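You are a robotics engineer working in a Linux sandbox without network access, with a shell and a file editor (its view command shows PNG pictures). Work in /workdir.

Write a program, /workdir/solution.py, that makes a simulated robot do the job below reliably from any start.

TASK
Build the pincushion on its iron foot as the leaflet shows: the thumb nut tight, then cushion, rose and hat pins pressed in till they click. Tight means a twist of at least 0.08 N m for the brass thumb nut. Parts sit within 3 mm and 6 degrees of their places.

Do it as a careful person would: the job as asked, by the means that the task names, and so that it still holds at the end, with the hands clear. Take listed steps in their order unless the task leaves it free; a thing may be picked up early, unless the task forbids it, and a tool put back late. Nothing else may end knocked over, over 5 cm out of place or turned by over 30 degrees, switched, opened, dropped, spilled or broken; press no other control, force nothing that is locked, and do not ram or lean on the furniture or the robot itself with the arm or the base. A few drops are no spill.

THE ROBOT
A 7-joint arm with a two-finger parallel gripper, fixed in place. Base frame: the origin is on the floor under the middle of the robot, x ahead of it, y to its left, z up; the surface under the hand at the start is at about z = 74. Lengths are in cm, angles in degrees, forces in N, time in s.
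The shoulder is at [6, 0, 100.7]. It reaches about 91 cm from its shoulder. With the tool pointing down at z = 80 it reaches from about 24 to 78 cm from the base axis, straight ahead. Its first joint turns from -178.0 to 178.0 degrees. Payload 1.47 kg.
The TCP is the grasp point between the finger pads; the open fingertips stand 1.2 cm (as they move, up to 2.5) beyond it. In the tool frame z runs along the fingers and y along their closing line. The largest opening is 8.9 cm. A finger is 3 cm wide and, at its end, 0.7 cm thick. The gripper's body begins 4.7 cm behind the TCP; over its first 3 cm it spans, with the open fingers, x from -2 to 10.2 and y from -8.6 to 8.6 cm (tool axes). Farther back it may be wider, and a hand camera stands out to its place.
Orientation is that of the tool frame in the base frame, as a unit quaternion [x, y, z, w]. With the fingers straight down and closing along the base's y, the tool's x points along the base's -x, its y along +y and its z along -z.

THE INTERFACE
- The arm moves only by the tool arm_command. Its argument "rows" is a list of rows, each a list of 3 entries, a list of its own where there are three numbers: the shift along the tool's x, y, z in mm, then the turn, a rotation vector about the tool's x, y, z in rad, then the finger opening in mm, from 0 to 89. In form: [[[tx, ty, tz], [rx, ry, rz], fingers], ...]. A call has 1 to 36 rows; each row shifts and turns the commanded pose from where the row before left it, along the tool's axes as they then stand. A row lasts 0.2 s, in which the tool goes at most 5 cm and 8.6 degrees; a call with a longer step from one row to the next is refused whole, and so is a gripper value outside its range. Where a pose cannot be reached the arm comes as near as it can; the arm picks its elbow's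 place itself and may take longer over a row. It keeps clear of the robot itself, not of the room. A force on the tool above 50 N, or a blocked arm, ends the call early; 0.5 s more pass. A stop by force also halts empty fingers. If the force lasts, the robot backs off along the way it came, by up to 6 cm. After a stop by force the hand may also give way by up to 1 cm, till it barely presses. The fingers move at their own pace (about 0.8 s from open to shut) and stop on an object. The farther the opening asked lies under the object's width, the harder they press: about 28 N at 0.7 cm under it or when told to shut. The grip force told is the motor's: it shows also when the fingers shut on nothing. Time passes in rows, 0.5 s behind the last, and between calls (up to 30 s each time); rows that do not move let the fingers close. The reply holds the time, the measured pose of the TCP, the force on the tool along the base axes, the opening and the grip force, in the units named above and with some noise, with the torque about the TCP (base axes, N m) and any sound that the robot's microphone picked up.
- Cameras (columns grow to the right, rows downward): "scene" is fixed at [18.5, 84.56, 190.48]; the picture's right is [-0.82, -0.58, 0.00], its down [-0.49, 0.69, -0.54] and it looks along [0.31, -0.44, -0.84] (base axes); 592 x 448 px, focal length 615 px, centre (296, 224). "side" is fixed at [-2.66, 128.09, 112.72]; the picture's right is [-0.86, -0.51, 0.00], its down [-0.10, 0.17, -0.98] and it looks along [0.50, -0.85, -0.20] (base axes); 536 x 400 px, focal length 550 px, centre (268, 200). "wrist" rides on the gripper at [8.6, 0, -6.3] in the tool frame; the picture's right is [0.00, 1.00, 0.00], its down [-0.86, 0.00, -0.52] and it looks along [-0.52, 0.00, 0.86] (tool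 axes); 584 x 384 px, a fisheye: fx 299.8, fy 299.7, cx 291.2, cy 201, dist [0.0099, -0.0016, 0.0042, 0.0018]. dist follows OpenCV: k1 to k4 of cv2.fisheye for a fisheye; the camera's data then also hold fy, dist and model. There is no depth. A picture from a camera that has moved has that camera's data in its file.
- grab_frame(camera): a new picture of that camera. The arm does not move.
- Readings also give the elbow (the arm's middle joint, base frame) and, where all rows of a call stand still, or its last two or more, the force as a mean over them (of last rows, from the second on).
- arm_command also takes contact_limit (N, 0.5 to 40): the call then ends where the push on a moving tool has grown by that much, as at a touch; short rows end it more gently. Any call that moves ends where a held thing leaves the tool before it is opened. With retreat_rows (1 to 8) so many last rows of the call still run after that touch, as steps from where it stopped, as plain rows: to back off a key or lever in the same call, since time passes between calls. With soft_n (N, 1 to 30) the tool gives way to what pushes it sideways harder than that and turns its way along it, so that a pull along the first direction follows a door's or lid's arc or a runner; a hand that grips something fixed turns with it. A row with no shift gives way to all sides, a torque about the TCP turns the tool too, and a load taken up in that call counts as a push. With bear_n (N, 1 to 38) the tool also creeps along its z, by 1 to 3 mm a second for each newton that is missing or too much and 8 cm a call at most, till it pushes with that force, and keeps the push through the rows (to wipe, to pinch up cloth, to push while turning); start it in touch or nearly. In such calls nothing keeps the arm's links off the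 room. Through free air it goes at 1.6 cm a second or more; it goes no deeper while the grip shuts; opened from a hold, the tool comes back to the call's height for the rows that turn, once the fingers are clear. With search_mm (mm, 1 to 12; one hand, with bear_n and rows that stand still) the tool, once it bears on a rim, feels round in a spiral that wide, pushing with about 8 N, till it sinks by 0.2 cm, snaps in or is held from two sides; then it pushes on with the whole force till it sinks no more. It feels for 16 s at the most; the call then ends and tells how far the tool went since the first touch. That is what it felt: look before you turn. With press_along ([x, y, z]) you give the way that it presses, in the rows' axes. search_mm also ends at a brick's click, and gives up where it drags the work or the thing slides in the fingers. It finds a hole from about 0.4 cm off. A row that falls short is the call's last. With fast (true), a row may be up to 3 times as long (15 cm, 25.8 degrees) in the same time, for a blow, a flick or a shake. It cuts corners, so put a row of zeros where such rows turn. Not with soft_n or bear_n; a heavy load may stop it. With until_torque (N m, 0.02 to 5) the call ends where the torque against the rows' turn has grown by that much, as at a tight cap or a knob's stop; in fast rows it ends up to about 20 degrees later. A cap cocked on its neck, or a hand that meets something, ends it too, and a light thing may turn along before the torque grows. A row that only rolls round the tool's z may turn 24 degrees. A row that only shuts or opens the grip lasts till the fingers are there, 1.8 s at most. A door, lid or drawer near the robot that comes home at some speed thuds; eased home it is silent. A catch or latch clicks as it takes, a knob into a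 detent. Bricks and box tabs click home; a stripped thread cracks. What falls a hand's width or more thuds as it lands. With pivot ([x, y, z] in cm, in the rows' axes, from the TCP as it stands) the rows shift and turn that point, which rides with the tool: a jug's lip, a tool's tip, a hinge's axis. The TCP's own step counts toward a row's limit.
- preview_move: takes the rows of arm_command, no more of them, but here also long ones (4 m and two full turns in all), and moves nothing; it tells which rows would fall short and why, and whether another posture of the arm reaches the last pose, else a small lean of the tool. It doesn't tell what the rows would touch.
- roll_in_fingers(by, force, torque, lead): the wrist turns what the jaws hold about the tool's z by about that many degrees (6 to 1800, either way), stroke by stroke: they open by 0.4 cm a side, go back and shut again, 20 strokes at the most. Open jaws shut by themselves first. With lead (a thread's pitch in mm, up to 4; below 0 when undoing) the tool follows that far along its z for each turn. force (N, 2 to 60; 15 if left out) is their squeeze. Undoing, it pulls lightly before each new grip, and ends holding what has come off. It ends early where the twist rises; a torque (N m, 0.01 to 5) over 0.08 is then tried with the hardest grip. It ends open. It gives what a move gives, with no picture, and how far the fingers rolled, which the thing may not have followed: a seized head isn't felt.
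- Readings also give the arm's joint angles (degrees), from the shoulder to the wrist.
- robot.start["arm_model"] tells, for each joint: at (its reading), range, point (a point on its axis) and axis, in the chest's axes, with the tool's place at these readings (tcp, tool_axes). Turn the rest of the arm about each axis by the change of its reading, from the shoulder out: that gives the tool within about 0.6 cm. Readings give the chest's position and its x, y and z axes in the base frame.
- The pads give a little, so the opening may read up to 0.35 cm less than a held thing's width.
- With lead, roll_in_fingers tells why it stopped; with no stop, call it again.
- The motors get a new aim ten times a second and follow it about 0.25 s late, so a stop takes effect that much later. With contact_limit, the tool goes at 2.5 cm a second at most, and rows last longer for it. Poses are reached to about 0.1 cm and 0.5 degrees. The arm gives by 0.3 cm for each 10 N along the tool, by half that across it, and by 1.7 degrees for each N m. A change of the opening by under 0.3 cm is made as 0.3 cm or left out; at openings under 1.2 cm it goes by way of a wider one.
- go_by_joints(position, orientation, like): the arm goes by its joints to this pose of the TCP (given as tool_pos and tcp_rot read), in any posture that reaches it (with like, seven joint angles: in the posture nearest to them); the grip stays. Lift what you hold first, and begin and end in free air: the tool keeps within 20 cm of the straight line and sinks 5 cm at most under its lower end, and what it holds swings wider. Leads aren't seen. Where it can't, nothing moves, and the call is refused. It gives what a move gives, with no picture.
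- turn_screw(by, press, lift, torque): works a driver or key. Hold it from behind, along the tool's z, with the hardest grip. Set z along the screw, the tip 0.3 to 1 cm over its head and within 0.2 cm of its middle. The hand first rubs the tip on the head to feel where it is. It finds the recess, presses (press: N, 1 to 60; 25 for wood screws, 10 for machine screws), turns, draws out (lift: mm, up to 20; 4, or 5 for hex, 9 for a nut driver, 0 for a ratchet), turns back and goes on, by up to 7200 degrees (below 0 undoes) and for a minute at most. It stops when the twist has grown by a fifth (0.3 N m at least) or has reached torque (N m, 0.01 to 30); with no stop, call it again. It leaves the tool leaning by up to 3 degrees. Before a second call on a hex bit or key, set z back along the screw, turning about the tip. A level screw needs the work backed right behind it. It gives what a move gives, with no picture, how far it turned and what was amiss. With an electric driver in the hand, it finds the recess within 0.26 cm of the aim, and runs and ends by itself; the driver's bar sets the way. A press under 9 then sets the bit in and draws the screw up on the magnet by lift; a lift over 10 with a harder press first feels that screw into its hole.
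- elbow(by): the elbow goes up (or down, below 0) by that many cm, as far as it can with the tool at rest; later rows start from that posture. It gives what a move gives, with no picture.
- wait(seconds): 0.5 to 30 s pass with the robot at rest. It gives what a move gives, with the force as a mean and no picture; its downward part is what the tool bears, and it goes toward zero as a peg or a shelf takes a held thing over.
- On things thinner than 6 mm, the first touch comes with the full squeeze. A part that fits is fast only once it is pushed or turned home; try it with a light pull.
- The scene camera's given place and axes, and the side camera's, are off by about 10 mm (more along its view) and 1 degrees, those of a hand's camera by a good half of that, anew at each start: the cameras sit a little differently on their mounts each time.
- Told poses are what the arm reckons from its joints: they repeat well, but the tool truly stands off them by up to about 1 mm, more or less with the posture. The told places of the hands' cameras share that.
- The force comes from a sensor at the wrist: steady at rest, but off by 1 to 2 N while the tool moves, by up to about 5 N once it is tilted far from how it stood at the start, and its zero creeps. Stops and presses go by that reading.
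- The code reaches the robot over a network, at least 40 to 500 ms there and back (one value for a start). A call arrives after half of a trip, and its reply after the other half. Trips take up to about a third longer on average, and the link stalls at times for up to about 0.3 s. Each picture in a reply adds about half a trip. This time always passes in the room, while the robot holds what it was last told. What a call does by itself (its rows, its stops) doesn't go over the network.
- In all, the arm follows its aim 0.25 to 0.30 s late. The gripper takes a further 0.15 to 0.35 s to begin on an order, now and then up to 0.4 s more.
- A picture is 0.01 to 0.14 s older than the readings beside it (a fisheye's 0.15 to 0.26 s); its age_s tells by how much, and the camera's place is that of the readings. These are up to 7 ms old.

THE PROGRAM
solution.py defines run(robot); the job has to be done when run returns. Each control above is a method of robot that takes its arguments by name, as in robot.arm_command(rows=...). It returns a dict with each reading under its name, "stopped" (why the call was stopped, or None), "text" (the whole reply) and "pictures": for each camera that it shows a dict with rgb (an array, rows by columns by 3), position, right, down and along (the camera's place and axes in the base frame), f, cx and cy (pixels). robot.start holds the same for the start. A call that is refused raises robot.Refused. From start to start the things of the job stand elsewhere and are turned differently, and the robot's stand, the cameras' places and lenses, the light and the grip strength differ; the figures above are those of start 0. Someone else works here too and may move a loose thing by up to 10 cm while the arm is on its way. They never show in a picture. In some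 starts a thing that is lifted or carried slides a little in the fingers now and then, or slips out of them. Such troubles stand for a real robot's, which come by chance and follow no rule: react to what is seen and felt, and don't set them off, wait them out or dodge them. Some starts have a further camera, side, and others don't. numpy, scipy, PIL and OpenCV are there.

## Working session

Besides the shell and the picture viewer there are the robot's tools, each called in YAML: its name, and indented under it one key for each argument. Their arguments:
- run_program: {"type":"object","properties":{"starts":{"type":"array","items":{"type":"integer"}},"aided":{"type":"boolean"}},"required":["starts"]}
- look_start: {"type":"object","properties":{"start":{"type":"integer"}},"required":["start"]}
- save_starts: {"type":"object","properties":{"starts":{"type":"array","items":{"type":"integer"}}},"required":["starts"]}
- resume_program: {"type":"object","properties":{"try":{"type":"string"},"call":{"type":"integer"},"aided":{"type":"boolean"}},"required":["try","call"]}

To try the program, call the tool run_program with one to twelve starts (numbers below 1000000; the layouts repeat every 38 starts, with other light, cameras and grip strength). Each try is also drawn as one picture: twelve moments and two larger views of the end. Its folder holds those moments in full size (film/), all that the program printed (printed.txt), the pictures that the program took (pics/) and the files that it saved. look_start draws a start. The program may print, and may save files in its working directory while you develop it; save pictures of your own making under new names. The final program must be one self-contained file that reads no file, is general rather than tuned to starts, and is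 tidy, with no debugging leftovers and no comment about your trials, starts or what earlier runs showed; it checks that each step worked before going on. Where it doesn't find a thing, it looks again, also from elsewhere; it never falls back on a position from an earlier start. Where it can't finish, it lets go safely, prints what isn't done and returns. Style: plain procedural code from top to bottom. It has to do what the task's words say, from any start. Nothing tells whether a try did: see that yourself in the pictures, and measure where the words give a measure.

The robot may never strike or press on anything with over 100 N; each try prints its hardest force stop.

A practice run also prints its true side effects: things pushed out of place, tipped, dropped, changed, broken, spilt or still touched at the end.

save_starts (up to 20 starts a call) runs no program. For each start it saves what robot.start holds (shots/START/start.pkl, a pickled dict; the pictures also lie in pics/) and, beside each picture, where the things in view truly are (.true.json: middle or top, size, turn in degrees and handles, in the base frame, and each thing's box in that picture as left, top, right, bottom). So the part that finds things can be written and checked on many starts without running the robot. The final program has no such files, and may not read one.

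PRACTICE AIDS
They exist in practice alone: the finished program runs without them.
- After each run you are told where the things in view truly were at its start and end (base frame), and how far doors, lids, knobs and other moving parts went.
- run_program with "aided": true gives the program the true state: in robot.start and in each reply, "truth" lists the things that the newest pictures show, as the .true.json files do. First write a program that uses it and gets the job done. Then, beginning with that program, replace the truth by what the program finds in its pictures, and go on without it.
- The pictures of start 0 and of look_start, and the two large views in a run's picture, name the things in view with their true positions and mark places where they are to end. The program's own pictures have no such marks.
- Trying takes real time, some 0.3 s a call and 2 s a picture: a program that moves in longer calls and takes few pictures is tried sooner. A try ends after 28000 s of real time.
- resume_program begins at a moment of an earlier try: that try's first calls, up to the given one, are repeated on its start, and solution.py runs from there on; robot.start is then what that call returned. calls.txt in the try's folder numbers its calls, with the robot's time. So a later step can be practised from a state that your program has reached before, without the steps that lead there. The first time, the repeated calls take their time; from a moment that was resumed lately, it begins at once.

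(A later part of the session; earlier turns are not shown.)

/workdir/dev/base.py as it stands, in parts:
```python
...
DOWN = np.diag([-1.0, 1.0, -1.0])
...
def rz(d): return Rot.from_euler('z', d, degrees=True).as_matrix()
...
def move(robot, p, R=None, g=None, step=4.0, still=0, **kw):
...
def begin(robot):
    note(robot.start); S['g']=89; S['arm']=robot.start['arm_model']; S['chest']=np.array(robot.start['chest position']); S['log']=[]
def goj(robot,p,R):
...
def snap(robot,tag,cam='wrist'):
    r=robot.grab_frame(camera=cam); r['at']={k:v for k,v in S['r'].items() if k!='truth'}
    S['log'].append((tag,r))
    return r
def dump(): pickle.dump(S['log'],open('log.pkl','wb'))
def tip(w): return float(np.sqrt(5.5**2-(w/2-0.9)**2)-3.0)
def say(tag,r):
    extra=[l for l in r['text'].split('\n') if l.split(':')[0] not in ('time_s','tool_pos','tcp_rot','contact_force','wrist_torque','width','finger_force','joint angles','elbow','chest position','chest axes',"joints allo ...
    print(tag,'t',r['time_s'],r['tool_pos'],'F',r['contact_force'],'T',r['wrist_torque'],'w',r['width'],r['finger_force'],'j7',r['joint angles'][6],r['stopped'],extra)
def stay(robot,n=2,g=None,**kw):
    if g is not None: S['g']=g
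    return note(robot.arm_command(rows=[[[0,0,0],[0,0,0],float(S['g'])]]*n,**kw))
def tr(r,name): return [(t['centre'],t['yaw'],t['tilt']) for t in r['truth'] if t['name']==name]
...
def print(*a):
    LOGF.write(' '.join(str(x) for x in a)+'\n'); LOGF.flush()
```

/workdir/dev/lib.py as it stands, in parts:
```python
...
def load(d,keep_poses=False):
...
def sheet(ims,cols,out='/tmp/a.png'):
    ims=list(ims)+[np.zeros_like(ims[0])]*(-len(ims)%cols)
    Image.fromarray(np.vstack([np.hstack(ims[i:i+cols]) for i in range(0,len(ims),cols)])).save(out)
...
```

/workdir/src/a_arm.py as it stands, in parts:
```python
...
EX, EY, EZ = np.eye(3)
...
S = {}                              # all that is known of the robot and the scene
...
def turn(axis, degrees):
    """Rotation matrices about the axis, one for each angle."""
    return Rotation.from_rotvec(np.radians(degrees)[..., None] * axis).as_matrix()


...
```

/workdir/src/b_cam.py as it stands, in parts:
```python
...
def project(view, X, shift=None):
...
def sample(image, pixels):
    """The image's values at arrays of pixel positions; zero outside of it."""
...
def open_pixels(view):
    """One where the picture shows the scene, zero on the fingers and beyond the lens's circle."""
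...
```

View /workdir/start0/pics/000_scene.png

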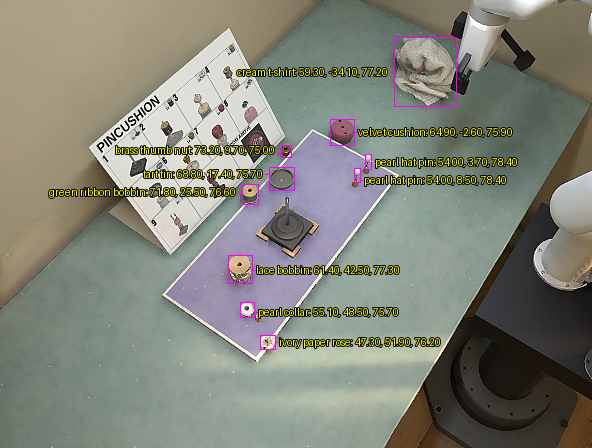

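```bash
cd /workdir; for r in 008_start35 010_start35 011_start18; do echo == $r; sed -n '93,$p' runs/$r/solution.py; done; cat runs/010_start35/dbg.txt | cut -c1-260 | tail -40; cat runs/015_start{49,50,53}/dbg.txt
```

```text
== 008_start35
def pick(robot,name,c,w,bite,yaw,h,sq=8):
    for k in range(3):
        Rg=rz(yaw)@DOWN
        goj(robot,[c[0],c[1],99],Rg)
        z=c[2]+h/2-bite+tip(w)
        move(robot,[c[0],c[1],z+5],Rg,g=w*10+16,still=3); t=tr(snap(robot,name+' hover'),name)
        c2=min([np.array(x[0]) for x in t],key=lambda x:np.linalg.norm(x-c)) if t else c
        if np.linalg.norm(c2-c)<.3: break
        c=c2; move(robot,S['p']*[1,1,0]+[0,0,99])
    say('down',move(robot,[c[0],c[1],z],Rg,step=1,still=2,contact_limit=5))
    say('grip',stay(robot,1,g=max(0,w*10-sq))); say('grip',stay(robot,2))
    move(robot,[c[0],c[1],z+3],Rg,step=1)
    move(robot,[c[0],c[1],99],Rg)
    return z-(c[2]-h/2)
def run(robot):
    begin(robot)
    T={}
    for t in robot.start['truth']: T.setdefault(t['name'],t)
    pins=sorted([t['centre'] for t in robot.start['truth'] if t['name']=='pearl hat pin'],key=lambda c:-c[1])
    F=np.array([pins[0][0]+5.5,pins[0][1]+19.5,75.1])
    R=rz(-40)@DOWN
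    for name,w,bite,yaw,h,zb in [('lace bobbin',4.5,0.9,-20,4.4,78.1),('pearl collar',3.0,0.95,20,1.2,82.5),('green ribbon bobbin',3.5,1.5,-20,3.0,83.7),('tart tin',5.9,0.9,15,1.2,86.7)]:
        below=pick(robot,name,np.array(T[name]['centre']),w,bite,yaw,h)
        goj(robot,[F[0],F[1],99],R)
        say('over',move(robot,[F[0],F[1],88.3+below+0.7],R,still=2)); print(tr(snap(robot,name+' held'),name))
        say('in',move(robot,[F[0],F[1],88.3+below-1.0],R,step=0.15,contact_limit=4))
        say('slide',move(robot,[F[0],F[1],zb+below-0.5],R,step=0.3,contact_limit=4))
        say(' after',stay(robot,3)); print('bottom at',S['p'][2]-below)
        say('open',stay(robot,1,g=w*10+12))
        move(robot,[F[0],F[1],99],R,still=1); print(tr(snap(robot,name+' placed'),name))
    name='brass thumb nut'
    below=pick(robot,name,np.array(T[name]['centre']),2.4,1.0,15,2.1)
    R=rz(-20)@DOWN
    goj(robot,[F[0],F[1],99],R)
    say('over',move(robot,[F[0],F[1],88.3+below+0.7],R,still=2)); print(tr(snap(robot,name+' held'),name))
    say('in',move(robot,[F[0],F[1],88.3+below-1.5],R,step=0.1,contact_limit=4))
    say(' after',stay(robot,3)); print('bottom at',S['p'][2]-below); print(tr(snap(robot,name+' on'),name))
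    for k in range(4):
        r=note(robot.arm_command(rows=[[[0,0,0],[0,0,np.radians(10)],S['g']]]*7,bear_n=4,until_torque=0.15)); say('turn',r); print('bottom at',S['p'][2]-below); print(tr(snap(robot,name+' on'),name))
    for k in range(3):
        r=note(robot.roll_in_fingers(by=1800,force=20,torque=0.15,lead=1.25)); say('roll',r); print('bottom at',S['p'][2]-below); print(tr(snap(robot,name+' on'),name))
    move(robot,[F[0],F[1],99],S['R'],still=1); print(tr(snap(robot,name+' placed'),name))
    dump()
== 010_start35
ARM={'at': [77.15, -42.61, -57.79, 110.5, -35.08, 94.55, -155.51], 'range': [[-175.0, 175.0], [-116.0, 118.0], [-175.0, 175.0], [-3.0, 181.0], [-175.0, 175.0], [-95.0, 178.0], [-175.0, 175.0]], 'point': [[6.0, 0.0, 0.0], [6.0, 0.0, 0.0], [1.59, -19.34, 21.56], [6.38, -18.32, 23.46], [38.83, -8.43, 32.53], [38.83, -8.43, 32.53], [45.75, -5.28, 22.84]], 'axis': [[0.0, 0.0, 1.0], [-0.975, 0.2223, 0.0], [-0.1505, -0.66, 0.736], [-0.3813, 0.7256, 0.5728], [0.9071, 0.4132, 0.0803], [-0.4145, 0.91, -0.0002], [0.001, 0.0002, -1.0]], 'slides': [False, False, False, False, False, False, False], 'tcp': [45.77, -5.27, 7.86], 'tool_axes': [[-1.0, 0.0, -0.001], [0.0, 1.0, 0.0002], [0.001, 0.0002, -1.0]]}
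def pick(robot,name,c,w,bite,yaw,h,sq=8):
    for k in range(3):
        Rg=rz(yaw)@DOWN
        goj(robot,[c[0],c[1],99],Rg)
        z=c[2]+h/2-bite+tip(w)
        move(robot,[c[0],c[1],z+5],Rg,g=w*10+16,still=3); t=tr(snap(robot,name+' hover'),name)
        c2=min([np.array(x[0]) for x in t],key=lambda x:np.linalg.norm(x-c)) if t else c
        if np.linalg.norm(c2-c)<.3: break
        c=c2; move(robot,S['p']*[1,1,0]+[0,0,99])
    say('down',move(robot,[c[0],c[1],z],Rg,step=1,still=2,contact_limit=5))
    say('grip',stay(robot,1,g=max(0,w*10-sq))); say('grip',stay(robot,2))
    move(robot,[c[0],c[1],z+3],Rg,step=1)
    move(robot,[c[0],c[1],99],Rg)
    return z-(c[2]-h/2)
def run(robot):
    begin(robot)
    F=np.array([59.5,-2,75.1])
    name='velvet cushion'
    below=pick(robot,name,np.array([55.0,-13.3,77.0]),5.7,2.0,53,3.8,sq=12)
    R=rz(180)@DOWN
    goj(robot,[F[0],F[1],100],R)
    say('over',move(robot,[F[0],F[1],89.3+below+0.7],R,still=2)); print(tr(snap(robot,name+' held'),name))
    say('in',move(robot,[F[0],F[1],86.5+below],R,step=0.1,contact_limit=3)); print('bottom at',S['p'][2]-below)
    for f in (15,18,20,22,24,27,30):
        r=stay(robot,8,bear_n=f,soft_n=1.5); say(f'press {f}',r); print('bottom at',S['p'][2]-below, tr(snap(robot,name+' on'),name))
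        if 'snap' in r['text']: break
    say('ease',stay(robot,8,bear_n=2,soft_n=1))
    say('open',stay(robot,1,g=70))
    move(robot,[F[0],F[1],99],R,still=1); print(tr(snap(robot,name+' placed'),name))
    name='ivory paper rose'
    below=pick(robot,name,np.array([49.2,0.4,76.2]),3.1,1.1,45,2.2,sq=12)
    R=rz(90)@DOWN
    goj(robot,[F[0],F[1],100],R)
    say('over',move(robot,[F[0]+.25,F[1],90.9+below+0.7],R,still=2)); t=tr(snap(robot,name+' held'),name); print(t)
    say('in',move(robot,[F[0]+.25,F[1],89.0+below],R,step=0.1,contact_limit=3)); print('bottom at',S['p'][2]-below)
    r=stay(robot,6,bear_n=10,search_mm=4); say(f'search',r); print('bottom at',S['p'][2]-below, tr(snap(robot,name+' on'),name))
    say('ease',stay(robot,8,bear_n=2,soft_n=1))
    say('open',stay(robot,1,g=45))
    move(robot,[F[0],F[1],99],R,still=1); print(tr(snap(robot,name+' placed'),name))
    name='pearl hat pin'
    for y,dy in ((-21.5,2.1),(-26.3,-2.1)):
        below=pick(robot,name,np.array([54,y,78.4]),1.4,1.7,-90,6.0,sq=14)
        R=rz(-90)@DOWN
        move(robot,S['p']+[0,0,4])
        goj(robot,[F[0],F[1]+dy,103],R)
        say('over',move(robot,[F[0],F[1]+dy,90.9+below+0.7],R,still=2)); t=tr(snap(robot,name+' held'),name); print(t)
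        say('in',move(robot,[F[0],F[1]+dy,88.5+below],R,step=0.1,contact_limit=3)); print('bottom at',S['p'][2]-below)
        for f in (6,8,11,14,18,22):
            r=stay(robot,8,bear_n=f,soft_n=1); say(f'press {f}',r); print('bottom at',S['p'][2]-below, tr(snap(robot,name+' on'),name))
            if 'snap' in r['text']: break
        say('ease',stay(robot,8,bear_n=1,soft_n=1))
        print(tr(snap(robot,name+' placed'),name))
        say('open',stay(robot,1,g=30))
        print(tr(snap(robot,name+' placed'),name))
        move(robot,[F[0],F[1]+dy,102],R,still=1); print(tr(snap(robot,name+' placed'),name))
    for k in range(4):
        robot.wait(seconds=5); print(tr(snap(robot,name+' placed'),name))
    dump()
== 011_start18
ARM={'at': [77.15, -42.61, -57.79, 110.5, -35.08, 94.55, -155.51], 'range': [[-175.0, 175.0], [-116.0, 118.0], [-175.0, 175.0], [-3.0, 181.0], [-175.0, 175.0], [-95.0, 178.0], [-175.0, 175.0]], 'point': [[6.0, 0.0, 0.0], [6.0, 0.0, 0.0], [1.59, -19.34, 21.56], [6.38, -18.32, 23.46], [38.83, -8.43, 32.53], [38.83, -8.43, 32.53], [45.75, -5.28, 22.84]], 'axis': [[0.0, 0.0, 1.0], [-0.975, 0.2223, 0.0], [-0.1505, -0.66, 0.736], [-0.3813, 0.7256, 0.5728], [0.9071, 0.4132, 0.0803], [-0.4145, 0.91, -0.0002], [0.001, 0.0002, -1.0]], 'slides': [False, False, False, False, False, False, False], 'tcp': [45.77, -5.27, 7.86], 'tool_axes': [[-1.0, 0.0, -0.001], [0.0, 1.0, 0.0002], [0.001, 0.0002, -1.0]]}
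def pick(robot,name,c,w,bite,yaw,h,sq=8):
    for k in range(3):
        Rg=rz(yaw)@DOWN
        goj(robot,[c[0],c[1],99],Rg)
        z=c[2]+h/2-bite+tip(w)
        move(robot,[c[0],c[1],z+5],Rg,g=w*10+16,still=3); t=tr(snap(robot,name+' hover'),name)
        c2=min([np.array(x[0]) for x in t],key=lambda x:np.linalg.norm(x-c)) if t else c
        if np.linalg.norm(c2-c)<.3: break
        c=c2; move(robot,S['p']*[1,1,0]+[0,0,99])
    say('down',move(robot,[c[0],c[1],z],Rg,step=1,still=2,contact_limit=5))
    say('grip',stay(robot,1,g=max(0,w*10-sq))); say('grip',stay(robot,2))
    move(robot,[c[0],c[1],z+3],Rg,step=1)
    move(robot,[c[0],c[1],99],Rg)
    return z-(c[2]-h/2)
def run(robot):
    begin(robot)
    name='ivory paper rose'
    c=np.array(tr(robot.start,name)[0][0]); print(c)
    base=c[2]-1.1
    for yaw,bite,sq in [(60,1.1,22),(80,1.1,22),(100,1.1,22),(120,1.1,22),(140,1.1,22),(160,1.1,22),(40,1.6,22),(60,1.6,22),(80,1.6,22),(100,1.6,22),(120,0.7,22),(140,0.7,22)]:
        Rg=rz(yaw)@DOWN
        z=base+2.2-bite+tip(2.9)
        if yaw==60 and bite==1.1: goj(robot,[c[0],c[1],92],Rg)
        move(robot,[c[0],c[1],z+4],Rg,g=44,still=2); t=tr(snap(robot,name+' hover'),name); print('==',yaw,bite,t)
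        c=np.array(t[0][0])
        if t[0][2]>10: break
        move(robot,[c[0],c[1],z],Rg,step=1,still=1,contact_limit=5)
        say('grip',stay(robot,1,g=sq)); say('grip',stay(robot,1))
        say('lift',move(robot,[c[0],c[1],z+1.5],Rg,step=.5,still=2)); print(tr(snap(robot,name+' held'),name))
        say('set',move(robot,[c[0],c[1],z-.5],Rg,step=.1,contact_limit=1.5))
        stay(robot,1,g=44)
    dump()
goj 409.7 [ 54.  -21.5  99. ] [ -24.   10.   -0.  101.    0.   69. -114.] [-27.0, 10.1, 3.2, 100.8, -0.6, 69.3, -113.5] None [ 0.01  0.   -0.03]
down t 414.8 [53.98, -21.52, 82.18] F [-0.1, 0.3, 0.5] T [-0.04, 0.0, 0.0] w 3.0 0.1 j7 -114.1 None ['mean force: [0.1, 0.36, 0.42]']
grip t 416.0 [53.98, -21.52, 82.19] F [0.0, 0.2, 0.6] T [-0.04, 0.01, 0.0] w 1.35 27.5 j7 -114.1 None ['mean force: [0.05, 0.31, 0.59]']
grip t 417.0 [53.98, -21.52, 82.19] F [0.2, 0.3, 0.9] T [-0.05, 0.03, 0.0] w 1.35 28.2 j7 -114.1 None ['mean force: [0.1, 0.29, 0.65]']
goj 422.0 [5.95e+01 1.00e-01 1.03e+02] [  0.  11.   0.  93.   0.  76. -90.] [0.1, 11.4, 0.1, 92.4, -0.1, 76.4, -89.8] None [0.05 0.02 0.01]
over t 423.4 [59.49, 0.1, 98.39] F [0.0, 0.3, 0.5] T [-0.04, 0.01, 0.0] w 1.35 27.7 j7 -90.1 None ['mean force: [0.25, 0.43, 0.12]']
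[([59.5, 0.1, 94.6], -90.0, 1), ([54.0, -26.3, 78.4], -90.0, 0)]
in t 427.7 [59.5, 0.11, 96.95] F [-0.1, 0.4, 1.1] T [-0.04, 0.01, 0.0] w 1.35 27.3 j7 -90.1 stopped in row 17: the force on the tool changed by as much as was asked; the commanded pose now lies on the row's line, as far along as the tool got ["stopped in row 1
bottom at 90.1536375665355
press 6 t 429.9 [59.55, 0.15, 96.77] F [-0.9, 0.7, 5.5] T [0.0, 0.03, -0.01] w 1.35 27.9 j7 -90.1 None ['mean force: [-0.57, 0.66, 4.72]']
bottom at 89.97363756653549 [([59.6, 0.2, 92.9], -90.0, 1), ([54.0, -26.3, 78.4], -90.0, 0)]
press 8 t 432.3 [59.57, 0.12, 96.34] F [-0.4, 1.1, 7.5] T [-0.03, 0.08, -0.01] w 1.35 28.4 j7 -90.1 None ['mean force: [-0.43, 0.78, 6.02]', 'heard: snap']
bottom at 89.5436375665355 [([59.6, 0.2, 92.5], -90.0, 1), ([54.0, -26.3, 78.4], -90.0, 0)]
ease t 434.7 [59.45, 0.08, 96.43] F [-0.1, 0.5, 0.1] T [-0.06, -0.01, 0.0] w 1.35 28.3 j7 -90.1 None ['mean force: [0.26, 0.59, 2.13]']
[([59.5, 0.1, 92.6], -90.0, 1), ([54.0, -26.3, 78.4], -90.0, 0)]
open t 436.3 [59.46, 0.08, 96.47] F [0.1, 0.5, 0.5] T [-0.07, 0.03, 0.0] w 3.04 0.1 j7 -90.1 None ['mean force: [0.15, 0.35, 0.35]']
[([59.5, 0.1, 92.6], -90.0, 1), ([54.0, -26.3, 78.4], -90.0, 0)]
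[([59.5, 0.1, 92.6], -90.0, 1), ([54.0, -26.3, 78.4], -90.0, 0)]
goj 440.0 [ 54.  -26.3  99. ] [ -29.   14.   -0.   95.    0.   70. -119.] [-28.4, 14.2, -0.2, 95.4, 0.0, 70.5, -118.5] None [ 0.04  0.08 -0.03]
down t 445.9 [53.97, -26.21, 82.22] F [0.0, 0.2, 0.4] T [-0.02, 0.0, 0.0] w 3.04 0.0 j7 -119.0 None ['mean force: [0.22, 0.32, 0.39]']
grip t 447.1 [53.97, -26.21, 82.23] F [0.1, 0.3, 0.5] T [-0.05, 0.02, 0.0] w 1.35 28.1 j7 -119.0 None ['mean force: [0.13, 0.36, 0.43]']
grip t 448.1 [53.97, -26.21, 82.23] F [0.1, 0.3, 0.7] T [-0.05, 0.0, 0.0] w 1.35 27.8 j7 -119.0 None ['mean force: [0.14, 0.3, 0.54]']
goj 453.1 [ 59.5  -4.1 103. ] [ -4.  11.  -0.  92.   0.  76. -94.] [-4.4, 11.3, 0.0, 92.8, -0.1, 75.9, -94.2] None [-0.05  0.03 -0.06]
over t 454.5 [59.51, -4.09, 98.47] F [0.5, 0.3, 0.4] T [-0.04, 0.08, 0.01] w 1.35 28.1 j7 -94.2 None ['mean force: [0.45, 0.42, 0.29]']
[([59.5, 0.1, 92.6], -90.0, 1), ([59.5, -4.2, 94.6], -90.0, 1)]
in t 458.0 [59.59, -4.18, 97.59] F [0.2, 0.1, 1.5] T [-0.02, 0.05, 0.01] w 1.35 28.3 j7 -94.7 stopped in row 13: the force on the tool changed by as much as was asked; the commanded pose now lies on the row's line, as far along as the tool got ["stopped in row
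bottom at 90.7936375665355
press 6 t 460.2 [59.57, -4.15, 96.93] F [-0.3, 0.0, 3.7] T [-0.07, 0.06, 0.0] w 1.35 28.0 j7 -94.7 None ['mean force: [-0.05, 0.13, 2.87]']
bottom at 90.1336375665355 [([59.6, -0.1, 92.7], -88.0, 2), ([59.6, -4.2, 93.1], -90.0, 1)]
press 8 t 462.6 [59.58, -4.19, 96.37] F [0.2, 0.1, 4.8] T [-0.08, 0.09, 0.01] w 1.35 27.8 j7 -94.7 None ['mean force: [-0.34, -0.15, 5.21]', 'heard: snap']
bottom at 89.5736375665355 [([59.5, -0.2, 92.7], -88.0, 2), ([59.6, -4.3, 92.6], -90.0, 1)]
ease t 465.0 [59.49, -4.16, 96.4] F [0.2, 0.4, 0.8] T [-0.04, 0.01, 0.0] w 1.35 27.9 j7 -94.7 None ['mean force: [0.43, 0.38, 1.39]']
[([59.4, -0.1, 92.7], -88.0, 2), ([59.5, -4.2, 92.6], -90.0, 1)]
open t 466.6 [59.55, -4.11, 96.34] F [0.4, 0.5, 0.1] T [-0.08, 0.07, 0.0] w 3.04 0.0 j7 -94.7 None ['mean force: [0.36, 0.53, 0.84]']
[([59.5, 0.0, 92.6], -88.0, 1), ([59.5, -4.1, 92.6], -90.0, 1)]
[([59.5, 0.0, 92.6], -88.0, 1), ([59.5, -4.1, 92.6], -90.0, 1)]
[([59.5, 0.0, 92.6], -88.0, 1), ([59.5, -4.1, 92.6], -90.0, 1)]
[([59.5, 0.0, 92.6], -88.0, 1), ([59.5, -4.1, 92.6], -90.0, 1)]
[([59.5, 0.0, 92.6], -88.0, 1), ([59.5, -4.1, 92.6], -90.0, 1)]
[([59.5, 0.0, 92.6], -88.0, 1), ([59.5, -4.1, 92.6], -90.0, 1)]
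60 rel 86.0 [([56.6, 19.9, 76.2], -26.0, 0)] [0. 0. 0.] 2.96 21.0 [([56.5, 19.9, 77.7], -26.0, 2)] 2.87 25.6 [([56.5, 19.9, 77.6], -26.0, 2)]
fell [([56.3, 20.6, 76.0], -26.0, 39)]
60 rel 130.0 [([51.5, 17.8, 76.2], -70.0, 0)] [ 1.1 -0.9  1.8] 3.0 16.9 [([51.4, 17.6, 77.1], -71.0, 3)] 2.96 26.8 [([51.4, 17.6, 77.1], -72.0, 3)]
fell [([52.3, 17.6, 76.0], -75.0, 38)]
60 rel 44.0 [([50.4, 1.3, 76.2], -164.0, 0)] [-0.1 -0.1  0. ] 2.93 16.0 [([50.6, 1.3, 77.7], -164.0, 1)] 2.83 25.6 [([50.6, 1.3, 77.7], -164.0, 1)]
80 rel 64.0 [([50.5, 1.3, 76.2], -164.0, 0)] [0.1 0.  0.1] 2.93 15.9 [([50.6, 1.3, 77.8], -164.0, 1)] 2.89 26.1 [([50.6, 1.3, 77.8], -164.0, 1)]
fell [([51.3, 0.8, 76.0], -162.0, 39)]
```

```bash
cd /workdir; ls pics start0 start0/pics; ls runs/010_start35 runs/010_start35/pics | head -40
```

```text
pics:

start0:
pics

start0/pics:
000_scene.json
000_scene.png
000_side.json
000_side.png
000_wrist.json
000_wrist.png
runs/010_start35:
calls.txt
dbg.txt
film
film.png
log.pkl
pics
printed.txt
solution.py

runs/010_start35/pics:
128_wrist.json
128_wrist.png
137_wrist.json
137_wrist.png
140_wrist.json
140_wrist.png
142_wrist.json
142_wrist.png
144_wrist.json
144_wrist.png
147_wrist.json
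147_wrist.png
151_wrist.json
151_wrist.png
154_wrist.json
154_wrist.png
163_wrist.json
163_wrist.png
167_wrist.json
167_wrist.png
171_wrist.json
171_wrist.png
174_wrist.json
174_wrist.png
184_wrist.json
184_wrist.png
187_wrist.json
187_wrist.png
189_wrist.json
```

```bash
cd /workdir; cat > /tmp/l.py <<'E'
exec(open('/workdir/dev/lib.py').read())
ims=[]
for d in ('runs/013_start40','runs/013_start53','runs/013_start60','runs/013_start72'):
    V=load(d)
    up=turn(EY,30.)@EZ
    a=np.linspace(21,-21,760); b=np.linspace(30.5,0,552)
    X=(a[None,:,None]*EY+b[:,None,None]*up)@S['leaflet axes'].T+S['leaflet']+[.3,0,.55]
    best=None
    for v in V:
        u=project(v,X); m=sample(open_pixels(v),u); sc=np.sqrt(abs(np.cross(np.gradient(u,axis=0),np.gradient(u,axis=1))))*m
        im=cv2.remap(v['rgb'],np.float32(u),None,cv2.INTER_CUBIC)
        if best is None or sc.mean()>best[0]: best=(sc.mean(),im)
    ims.append(best[1])
sheet(ims,2)
E
python3 /tmp/l.py 2>&1 | grep -v Warn | tail -3
```

```text
  u=project(v,X); m=sample(open_pixels(v),u); sc=np.sqrt(abs(np.cross(np.gradient(u,axis=0),np.gradient(u,axis=1))))*m
```

View /tmp/a.png

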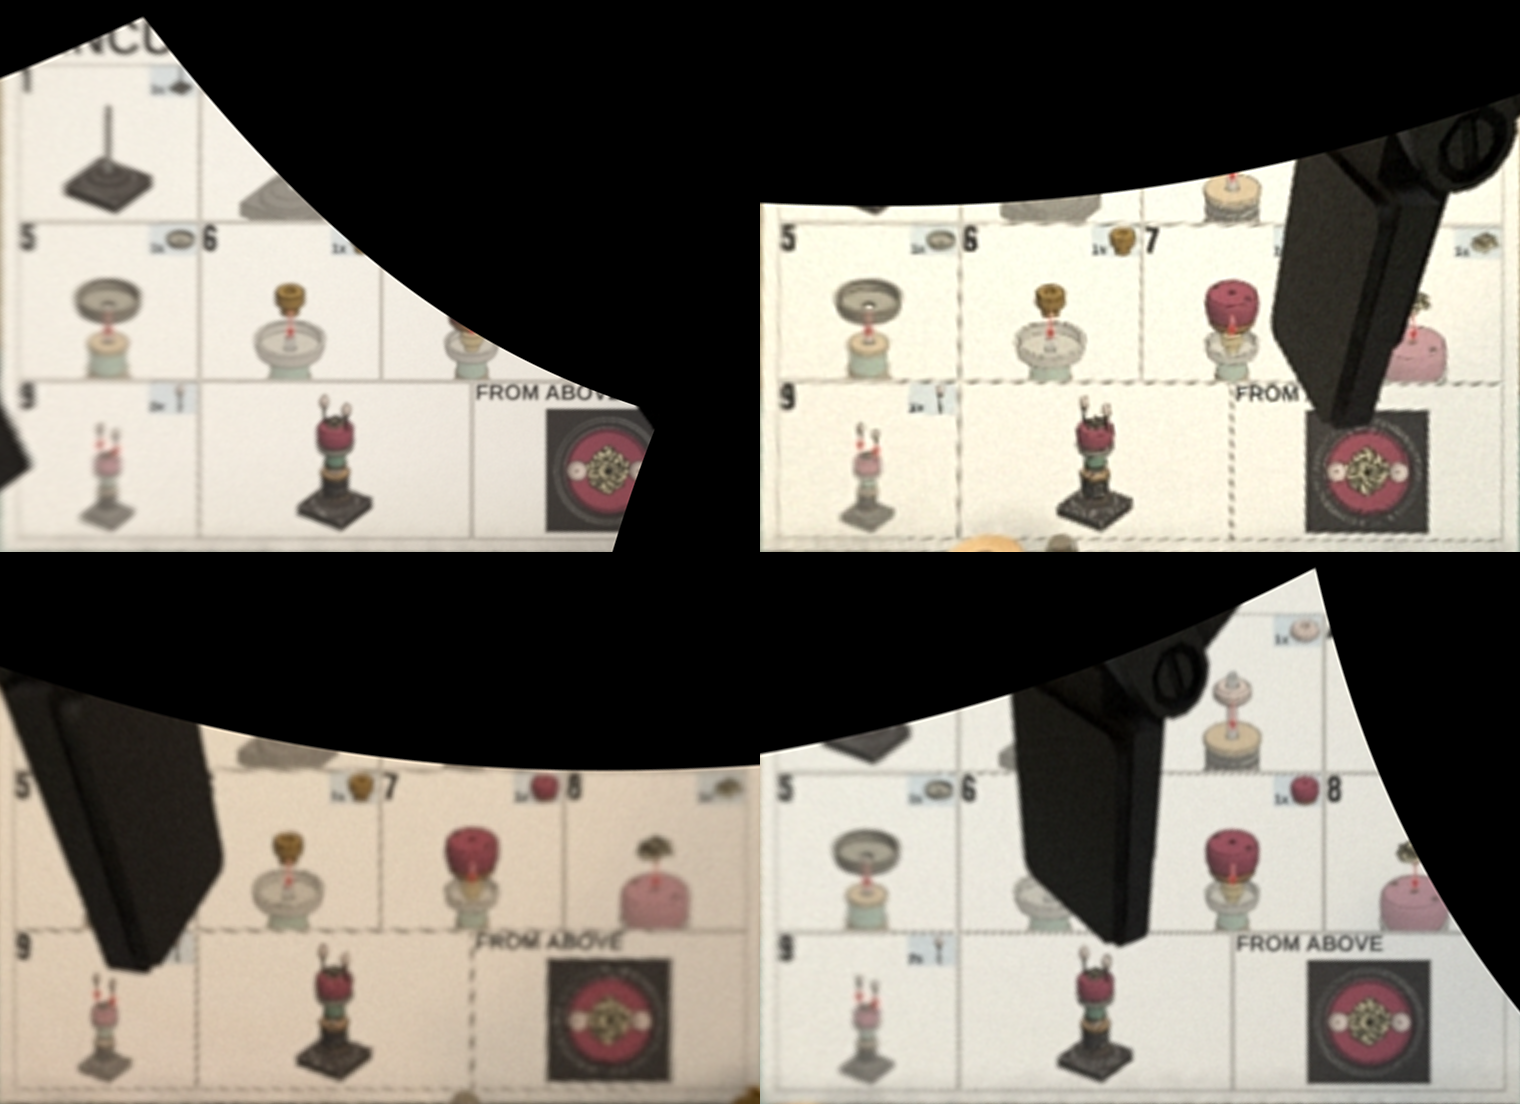

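```bash
cd /workdir; cat runs/010_start35/dbg.txt | cut -c1-330 | head -36; sed -n '120,160p' runs/010_start35/calls.txt | cut -c1-150
```

```text
goj 322.7 [ 55.  -13.3  99. ] [-15.   6.  -0. 105.   0.  68. 112.] [-13.9, 6.4, -1.4, 105.4, 0.1, 68.1, 111.8] None [ 0.02 -0.04 -0.01]
down t 327.9 [54.97, -13.31, 79.01] F [0.4, 0.3, 0.3] T [-0.05, 0.06, 0.0] w 7.23 0.0 j7 110.8 None ['mean force: [0.11, 0.18, 0.37]']
grip t 329.4 [54.97, -13.31, 79.03] F [-0.2, 0.4, 0.6] T [-0.06, -0.03, 0.0] w 5.78 26.9 j7 110.8 None ['mean force: [0.04, 0.24, 0.52]']
grip t 330.4 [54.97, -13.31, 79.03] F [-0.2, 0.0, 0.7] T [-0.03, -0.02, 0.01] w 5.78 27.8 j7 110.8 None ['mean force: [0.02, 0.27, 0.67]']
goj 336.6 [ 59.5  -2.  100. ] [-2. 12.  0. 97.  0. 71. -2.] [-4.2, 11.5, 2.4, 97.2, -0.7, 71.2, -1.7] None [ 0.03 -0.04  0.03]
over t 338.0 [59.45, -1.92, 93.96] F [0.1, 0.3, 0.0] T [-0.05, 0.03, 0.0] w 5.78 28.2 j7 -1.9 None ['mean force: [0.34, 0.18, -0.1]']
[([59.4, -1.9, 91.9], 90.0, 1)]
in t 345.2 [59.51, -1.96, 91.04] F [0.2, 0.4, 1.3] T [-0.08, 0.02, 0.0] w 5.78 28.0 j7 -1.8 stopped in row 32: the force on the tool changed by as much as was asked; the commanded pose now lies on the row's line, as far along as the tool got ["stopped in row 32: the force on the tool changed by as much as was asked; the commande
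bottom at 87.09728670836104
press 15 t 347.5 [59.6, -1.93, 91.0] F [-1.5, -0.3, 14.5] T [-0.12, 0.05, 0.0] w 5.81 28.0 j7 -1.3 None ['mean force: [-1.94, 0.16, 12.4]']
bottom at 87.05728670836103 [([59.5, -2.0, 89.0], 90.0, 0)]
press 18 t 349.9 [59.59, -1.94, 91.01] F [0.3, 0.6, 16.7] T [-0.04, 0.01, 0.0] w 5.81 27.8 j7 -1.3 None ['mean force: [-1.33, 0.34, 17.0]']
bottom at 87.06728670836104 [([59.5, -2.0, 89.0], 90.0, 0)]
press 20 t 352.2 [59.6, -1.95, 90.99] F [-0.6, 0.7, 19.4] T [-0.05, 0.1, 0.0] w 5.81 28.3 j7 -1.3 None ['mean force: [-0.87, 0.69, 19.26]']
bottom at 87.04728670836103 [([59.5, -2.0, 89.0], 90.0, 0)]
press 22 t 354.6 [59.58, -1.95, 90.9] F [-2.4, 0.6, 22.6] T [-0.03, 0.09, 0.0] w 5.81 27.9 j7 -1.3 None ['mean force: [-1.61, 0.14, 21.13]', 'heard: snap']
bottom at 86.95728670836104 [([59.5, -2.0, 88.9], 90.0, 0)]
ease t 357.0 [59.48, -1.96, 90.91] F [0.4, 0.4, 2.9] T [-0.05, 0.03, 0.0] w 5.78 28.4 j7 -1.4 None ['mean force: [2.49, 0.1, 5.08]']
open t 358.3 [59.48, -1.98, 90.82] F [-0.1, 0.4, 0.5] T [-0.06, 0.0, 0.0] w 6.96 0.1 j7 -1.4 None ['mean force: [0.11, 0.31, 1.5]']
[([59.5, -2.0, 88.9], 90.0, 0)]
goj 363.4 [49.2  0.4 99. ] [  0.  -8.  -0. 122.   0.  66. 136.] [-0.9, -8.0, 1.3, 121.8, 0.3, 66.1, 135.2] None [ 0.03 -0.02  0.07]
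down t 368.6 [49.17, 0.37, 78.65] F [-0.3, 0.3, 0.3] T [-0.05, -0.04, 0.0] w 4.69 0.1 j7 136.1 None ['mean force: [-0.04, 0.17, 0.32]']
grip t 369.8 [49.2, 0.34, 78.74] F [-1.0, 0.4, 3.4] T [-0.07, 0.01, 0.0] w 2.87 24.3 j7 136.1 None ['mean force: [-0.53, 0.16, 1.82]']
grip t 371.1 [49.21, 0.34, 78.74] F [-0.8, 0.2, 3.2] T [-0.05, 0.03, 0.0] w 2.87 24.4 j7 136.1 None ['mean force: [-0.85, 0.19, 3.38]']
goj 375.9 [ 59.5  -2.  100. ] [-2. 12. -0. 97.  0. 71. 88.] [-2.2, 11.7, -0.1, 96.9, 0.2, 71.4, 87.7] None [ 0.08 -0.05  0.01]
over t 377.3 [59.67, -2.02, 95.18] F [0.2, 0.4, 0.8] T [-0.06, 0.03, 0.0] w 1.95 0.1 j7 87.8 None ['mean force: [0.08, 0.4, 0.18]']
[([49.1, -1.7, 76.1], -150.0, 156)]
in t 382.5 [59.75, -2.0, 93.33] F [0.2, 0.2, 1.4] T [-0.03, 0.0, 0.0] w 1.95 0.2 j7 87.8 stopped in row 22: the force on the tool changed by as much as was asked; the commanded pose now lies on the row's line, as far along as the tool got ["stopped in row 22: the force on the tool changed by as much as was asked; the commanded p
bottom at 89.76854415013726
search t 399.7 [59.77, -1.93, 93.33] F [-0.3, -0.5, 8.6] T [0.01, 0.17, 0.0] w 1.91 0.0 j7 88.0 None ['mean force: [-0.47, -0.22, 8.24]', 'the tool went since the first touch: [0.01, 0.06, 0.0]']
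bottom at 89.76854415013726 [([49.1, -1.7, 76.1], -150.0, 156)]
ease t 402.1 [59.64, -1.92, 93.33] F [1.1, -0.3, 2.6] T [-0.02, -0.06, 0.0] w 1.91 0.7 j7 88.0 None ['mean force: [1.08, -0.26, 3.22]']
open t 403.5 [59.63, -1.92, 93.21] F [0.1, 0.4, 0.5] T [-0.07, 0.01, 0.0] w 4.52 0.1 j7 88.0 None ['mean force: [0.4, 0.14, 1.61]']
[([49.1, -1.7, 76.1], -150.0, 156)]
goj 409.7 [ 54.  -21.5  99. ] [ -24.   10.   -0.  101.    0.   69. -114.] [-27.0, 10.1, 3.2, 100.8, -0.6, 69.3, -113.5] None [ 0.01  0.   -0.03]
down t 414.8 [53.98, -21.52, 82.18] F [-0.1, 0.3, 0.5] T [-0.04, 0.0, 0.0] w 3.0 0.1 j7 -114.1 None ['mean force: [0.1, 0.36, 0.42]']
120 359.7 s arm_command
121 359.8 s grab_frame
122 363.4 s go_by_joints
123 365.4 s arm_command
124 365.5 s grab_frame
125 368.6 s arm_command
126 369.8 s arm_command
127 371.1 s arm_command
128 372.5 s arm_command
129 374.1 s arm_command
130 375.9 s go_by_joints
131 377.3 s arm_command
132 377.4 s grab_frame
133 382.5 s arm_command
134 399.7 s arm_command
135 399.8 s grab_frame
136 402.1 s arm_command
137 403.5 s arm_command
138 404.8 s arm_command
139 404.9 s grab_frame
140 409.7 s go_by_joints
141 411.5 s arm_command
142 411.6 s grab_frame
143 414.8 s arm_command
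144 416.0 s arm_command
145 417.0 s arm_command
146 418.4 s arm_command
147 419.9 s arm_command
148 420.7 s arm_command
149 422.0 s go_by_joints
150 423.4 s arm_command
151 423.5 s grab_frame
152 427.7 s arm_command
153 429.9 s arm_command
154 430.0 s grab_frame
155 432.3 s arm_command
156 432.4 s grab_frame
157 434.7 s arm_command
158 434.8 s grab_frame
159 436.3 s arm_command
160 436.4 s grab_frame
```

```bash
cd /workdir; cp dev/base.py /tmp/b.py; grep '^ARM=' runs/010_start35/solution.py >> /tmp/b.py; sed -i "s/S\['arm'\]=robot.start\['arm_model'\]/S['arm']=robot.start.get('arm_model') or ARM/" /tmp/b.py; sed -n '1,93p' runs/010_start35/solution.py | grep -n "def begin" -A2; cat > /tmp/t.py <<'E'
def run(robot):
    begin(robot)
    F=np.array([59.5,-2,75.1]); name='ivory paper rose'
    c=np.array([49.2,0.4,76.2]); Rg=rz(90)@DOWN
    goj(robot,[c[0],c[1],99],Rg); z=75.1+.55+tip(2.9)
    move(robot,[c[0],c[1],z+5],Rg,g=46,still=3); t=tr(snap(robot,'hover'),name); print(t)
    move(robot,[c[0],c[1],z],Rg,step=1,still=2,contact_limit=5)
    say('grip',stay(robot,1,g=20)); say('grip',stay(robot,2)); below=S['p'][2]-75.1
    move(robot,[c[0],c[1],z+3],Rg,step=1); move(robot,[c[0],c[1],99],Rg)
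    move(robot,[F[0],F[1],99],Rg); move(robot,[F[0],F[1],91.2+below],Rg,still=3)
    print(S['p'],tr(snap(robot,'held'),name),tr(snap(robot,'held'),'velvet cushion'))
    for dx,dy in [(0,0),(.1,0),(-.1,0),(0,.1),(0,-.1),(.2,0),(-.2,0),(0,.2),(0,-.2),(.3,0),(-.3,0),(0,.3),(0,-.3),(.4,0),(-.4,0),(0,.4),(0,-.4),(.6,0)]:
        move(robot,[F[0]+dx,F[1]+dy,91.1+below],Rg,step=.5,still=3); f0=S['r']['contact_force']
        r=move(robot,[F[0]+dx,F[1]+dy,90.1+below],Rg,step=.08,contact_limit=1.5); zb=S['p'][2]-below
        r=stay(robot,3)
        print(dx,dy,'bottom %.2f %.2f'%(zb,S['p'][2]-below),np.round(S['p'][:2]-F[:2],2),np.round(np.array(r['contact_force'])-f0,1),tr(snap(robot,'poke'),name))
        move(robot,S['p']*[1,1,0]+[0,0,91.1+below],Rg,step=.5)
    move(robot,[F[0]+.35,F[1]+.2,91.1+below],Rg,step=.5,still=3)
    move(robot,[F[0]+.35,F[1]+.2,90.1+below],Rg,step=.08,contact_limit=1.5)
    r=stay(robot,6,bear_n=4,search_mm=6); say(f'search',r); print('bottom at',S['p'][2]-below, tr(snap(robot,name+' on'),name))
    say('ease',stay(robot,8,bear_n=1,soft_n=1))
    say('open',stay(robot,1,g=45)); stay(robot,3); print(tr(snap(robot,name+' on'),name))
    move(robot,[F[0],F[1],98],Rg,still=1); print(tr(snap(robot,name+' placed'),name))
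    stay(robot,1,g=0)
    say('touch',move(robot,[F[0],F[1],93],Rg,step=.1,contact_limit=1.5)); print(S['p'][2]-tip(0),tr(snap(robot,name+' placed'),name))
    for f in (5,8,11,14):
        r=stay(robot,8,bear_n=f); say(f'press {f}',r); print(S['p'][2]-tip(0),tr(snap(robot,name+' on'),name))
        if 'snap' in r['text']: break
    move(robot,[F[0],F[1],99],Rg,still=1); print(tr(snap(robot,name+' placed'),name))
    dump()
E
(sed -n '1,93p' runs/010_start35/solution.py; cat /tmp/t.py) > solution.py; python3 -c "compile(open('solution.py').read(),'s','exec')"
```

```text
66:def begin(robot):
67-    note(robot.start); S['g']=89; S['arm']=robot.start['arm_model']; S['chest']=np.array(robot.start['chest position']); S['log']=[]
68-def goj(robot,p,R):
```

resume_program:
  try: "010_start35"
  call: 121
  aided: true

```text
start 35: the program ran to its end; ended at 531 s after 125 calls; force stops 0; side effects: none; picture: runs/016_start35/film.png
truly, at the start (base frame, cm): lace bobbin middle [69.2, 13.9, 77.3], turned 85.0 degrees; pearl collar middle [71.8, -7.3, 75.7], turned 18.0 degrees; green ribbon bobbin middle [57.1, 24.5, 76.6], turned -27.0 degrees; tart tin middle [65.5, -14.0, 75.7], turned -90.0 degrees; brass thumb nut middle [69.1, -23.4, 76.1], turned -38.0 degrees; velvet cushion middle [55.0, -13.3, 77.0], turned -37.0 degrees; ivory paper rose middle [49.2, 0.4, 76.2], turned 158.0 degrees; pearl hat pin middle [54.0, -21.5, 78.4], turned -90.0 degrees; pearl hat pin middle [54.0, -26.3, 78.4], turned -90.0 degrees; iron foot middle [59.5, -2.0, 81.7], turned -90.0 degrees; lilac project board middle [59.5, -2.0, 75.3], turned -90.0 degrees
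truly, at the end (base frame, cm): lace bobbin middle [59.6, -2.0, 80.3], turned 66.0 degrees; pearl collar middle [59.5, -2.0, 83.1], turned -36.0 degrees; green ribbon bobbin middle [59.5, -2.0, 85.2], turned -52.0 degrees; tart tin middle [59.5, -2.0, 87.3], turned -152.0 degrees; velvet cushion middle [59.5, -2.0, 88.9], turned 83.0 degrees; ivory paper rose middle [60.5, -3.3, 91.7], turned 161.0 degrees; pearl hat pin middle [54.0, -21.5, 78.4], turned -90.0 degrees; pearl hat pin middle [54.0, -26.3, 78.4], turned -90.0 degrees; iron foot middle [59.5, -2.0, 81.7], turned -90.0 degrees; lilac project board middle [59.5, -2.0, 75.3], turned -90.0 degrees; pincushion leaflet middle [86.1, 2.5, 87.3], turned -89.0 degrees
```

```bash
cd /workdir; cat runs/016_start35/dbg.txt | cut -c1-260
```

```text
goj 362.5 [49.2  0.4 99. ] [  1.  -8.  -0. 122.   0.  66.  91.] [-1.3, -8.2, 1.9, 122.1, 0.1, 65.9, 90.4] None [-0.04  0.01 -0.01]
[([49.2, 0.4, 76.2], 158.0, 0)]
grip t 369.0 [49.23, 0.43, 78.1] F [-0.3, 0.3, 0.6] T [-0.05, -0.03, 0.0] w 2.9 22.3 j7 90.8 None ['mean force: [0.0, 0.3, 0.52]']
grip t 370.0 [49.23, 0.43, 78.1] F [0.3, 0.3, 0.7] T [-0.05, 0.06, 0.0] w 2.9 22.5 j7 90.8 None ['mean force: [-0.05, 0.34, 0.63]']
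[59.5  -1.96 94.27] [([59.5, -2.0, 92.4], 158.0, 1)] [([59.5, -2.0, 88.9], 90.0, 0)]
0 0 bottom 90.76 90.75 [0.05 0.03] [-0.5 -0.2 -0.1] [([59.5, -2.0, 91.9], 158.0, 0)]
0.1 0 bottom 90.78 90.78 [0.11 0.01] [-0.2  0.2  0.6] [([59.6, -2.0, 91.9], 158.0, 1)]
-0.1 0 bottom 90.32 90.32 [-0.05  0.  ] [0.1 0.1 0.7] [([59.5, -2.0, 91.5], 158.0, 0)]
0 0.1 bottom 90.77 90.77 [0.   0.12] [0.2 0.1 0. ] [([59.5, -1.9, 91.9], 159.0, 1)]
0 -0.1 bottom 90.33 90.33 [ 0.04 -0.1 ] [0.2 0.  0.2] [([59.5, -2.1, 91.5], 159.0, 1)]
0.2 0 bottom 90.77 90.77 [0.19 0.02] [-0.2  0.3  0.5] [([59.7, -2.0, 91.9], 158.0, 1)]
-0.2 0 bottom 90.33 90.33 [-0.21 -0.05] [ 0.7 -0.2  1. ] [([59.3, -2.0, 91.5], 158.0, 1)]
0 0.2 bottom 90.76 90.76 [0.02 0.2 ] [-0.1  0.  -0.1] [([59.5, -1.8, 91.9], 159.0, 1)]
0 -0.2 bottom 90.74 90.74 [ 0.03 -0.21] [-0.4 -0.5  1.5] [([59.5, -2.2, 91.9], 159.0, 1)]
0.3 0 bottom 90.77 90.77 [0.35 0.  ] [ 0.7 -0.2  0.5] [([59.9, -2.0, 91.9], 159.0, 1)]
-0.3 0 bottom 90.78 90.78 [-0.28  0.02] [-0.5  0.   0.5] [([59.2, -2.0, 91.9], 159.0, 1)]
0 0.3 bottom 90.76 90.76 [0.05 0.35] [-0.4 -0.1  0.6] [([59.5, -1.7, 91.9], 159.0, 0)]
0 -0.3 bottom 90.78 90.78 [-0.03 -0.28] [ 0.1 -0.6  0.1] [([59.5, -2.3, 91.9], 159.0, 1)]
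0.4 0 bottom 90.77 90.77 [ 0.39 -0.02] [0.  0.1 0.7] [([59.9, -2.0, 91.9], 159.0, 1)]
-0.4 0 bottom 90.76 90.77 [-0.37 -0.01] [0.1 0.7 0.6] [([59.1, -2.0, 91.9], 159.0, 1)]
0 0.4 bottom 90.75 90.75 [-0.02  0.42] [-0.2  0.2  0.5] [([59.5, -1.6, 91.9], 159.0, 1)]
0 -0.4 bottom 90.76 90.76 [ 0.03 -0.39] [-0.2 -0.1  0. ] [([59.6, -2.4, 91.9], 159.0, 1)]
0.6 0 bottom 90.76 90.76 [0.6  0.01] [ 0.3 -0.1  0.6] [([60.1, -2.0, 91.9], 159.0, 1)]
search t 505.2 [59.7, -2.42, 93.79] F [1.8, 1.6, 3.5] T [-0.05, 0.01, 0.0] w 3.0 23.9 j7 86.9 None ['mean force: [0.31, 0.51, 4.54]', 'the tool went since the first touch: [-0.17, -0.63, 0.05]']
bottom at 90.79 [([59.7, -2.4, 91.9], 160.0, 1)]
ease t 507.6 [59.6, -2.45, 93.83] F [0.4, 0.1, 0.8] T [-0.01, 0.06, 0.0] w 3.0 23.5 j7 87.0 None ['mean force: [0.92, 0.74, 1.59]']
open t 509.1 [59.59, -2.47, 93.83] F [0.4, 0.1, 0.4] T [-0.02, 0.06, 0.0] w 4.52 0.0 j7 87.0 None ['mean force: [0.44, 0.18, 0.56]']
[([59.9, -3.1, 91.7], 163.0, 39)]
[([59.9, -3.1, 91.7], 163.0, 39)]
touch t 519.8 [59.48, -2.0, 95.34] F [0.3, 0.7, 1.1] T [-0.09, 0.05, 0.0] w 0.0 19.9 j7 87.5 stopped in row 28: the force on the tool changed by as much as was asked; the commanded pose now lies on the row's line, as far along as the tool got ["stopped in row 
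92.91413601349979 [([59.9, -3.1, 91.7], 163.0, 39)]
press 5 t 522.3 [59.58, -2.04, 95.31] F [-0.1, 0.4, 4.7] T [-0.06, 0.03, 0.0] w 0.0 21.9 j7 87.5 None ['mean force: [-0.2, 0.4, 4.1]']
92.88413601349978 [([60.0, -3.2, 91.7], 163.0, 37)]
press 8 t 524.7 [59.57, -1.95, 95.25] F [-1.3, 1.2, 9.2] T [-0.09, 0.0, -0.01] w 0.0 22.0 j7 87.6 None ['mean force: [-0.72, 0.48, 7.51]']
92.82413601349978 [([60.2, -3.2, 91.7], 161.0, 29)]
press 11 t 527.1 [59.53, -2.03, 95.1] F [-2.6, 0.7, 9.8] T [-0.12, 0.0, -0.02] w 0.0 20.0 j7 87.6 None ['mean force: [-1.61, 0.54, 10.28]']
92.67413601349978 [([60.4, -3.3, 91.7], 161.0, 29)]
press 14 t 529.5 [59.63, -2.05, 94.84] F [-1.8, 0.7, 13.1] T [-0.22, 0.04, -0.02] w 0.0 20.2 j7 87.7 None ['mean force: [-3.52, 0.66, 12.49]']
92.41413601349979 [([60.7, -3.4, 91.6], 160.0, 35)]
[([60.5, -3.3, 91.7], 161.0, 39)]
```

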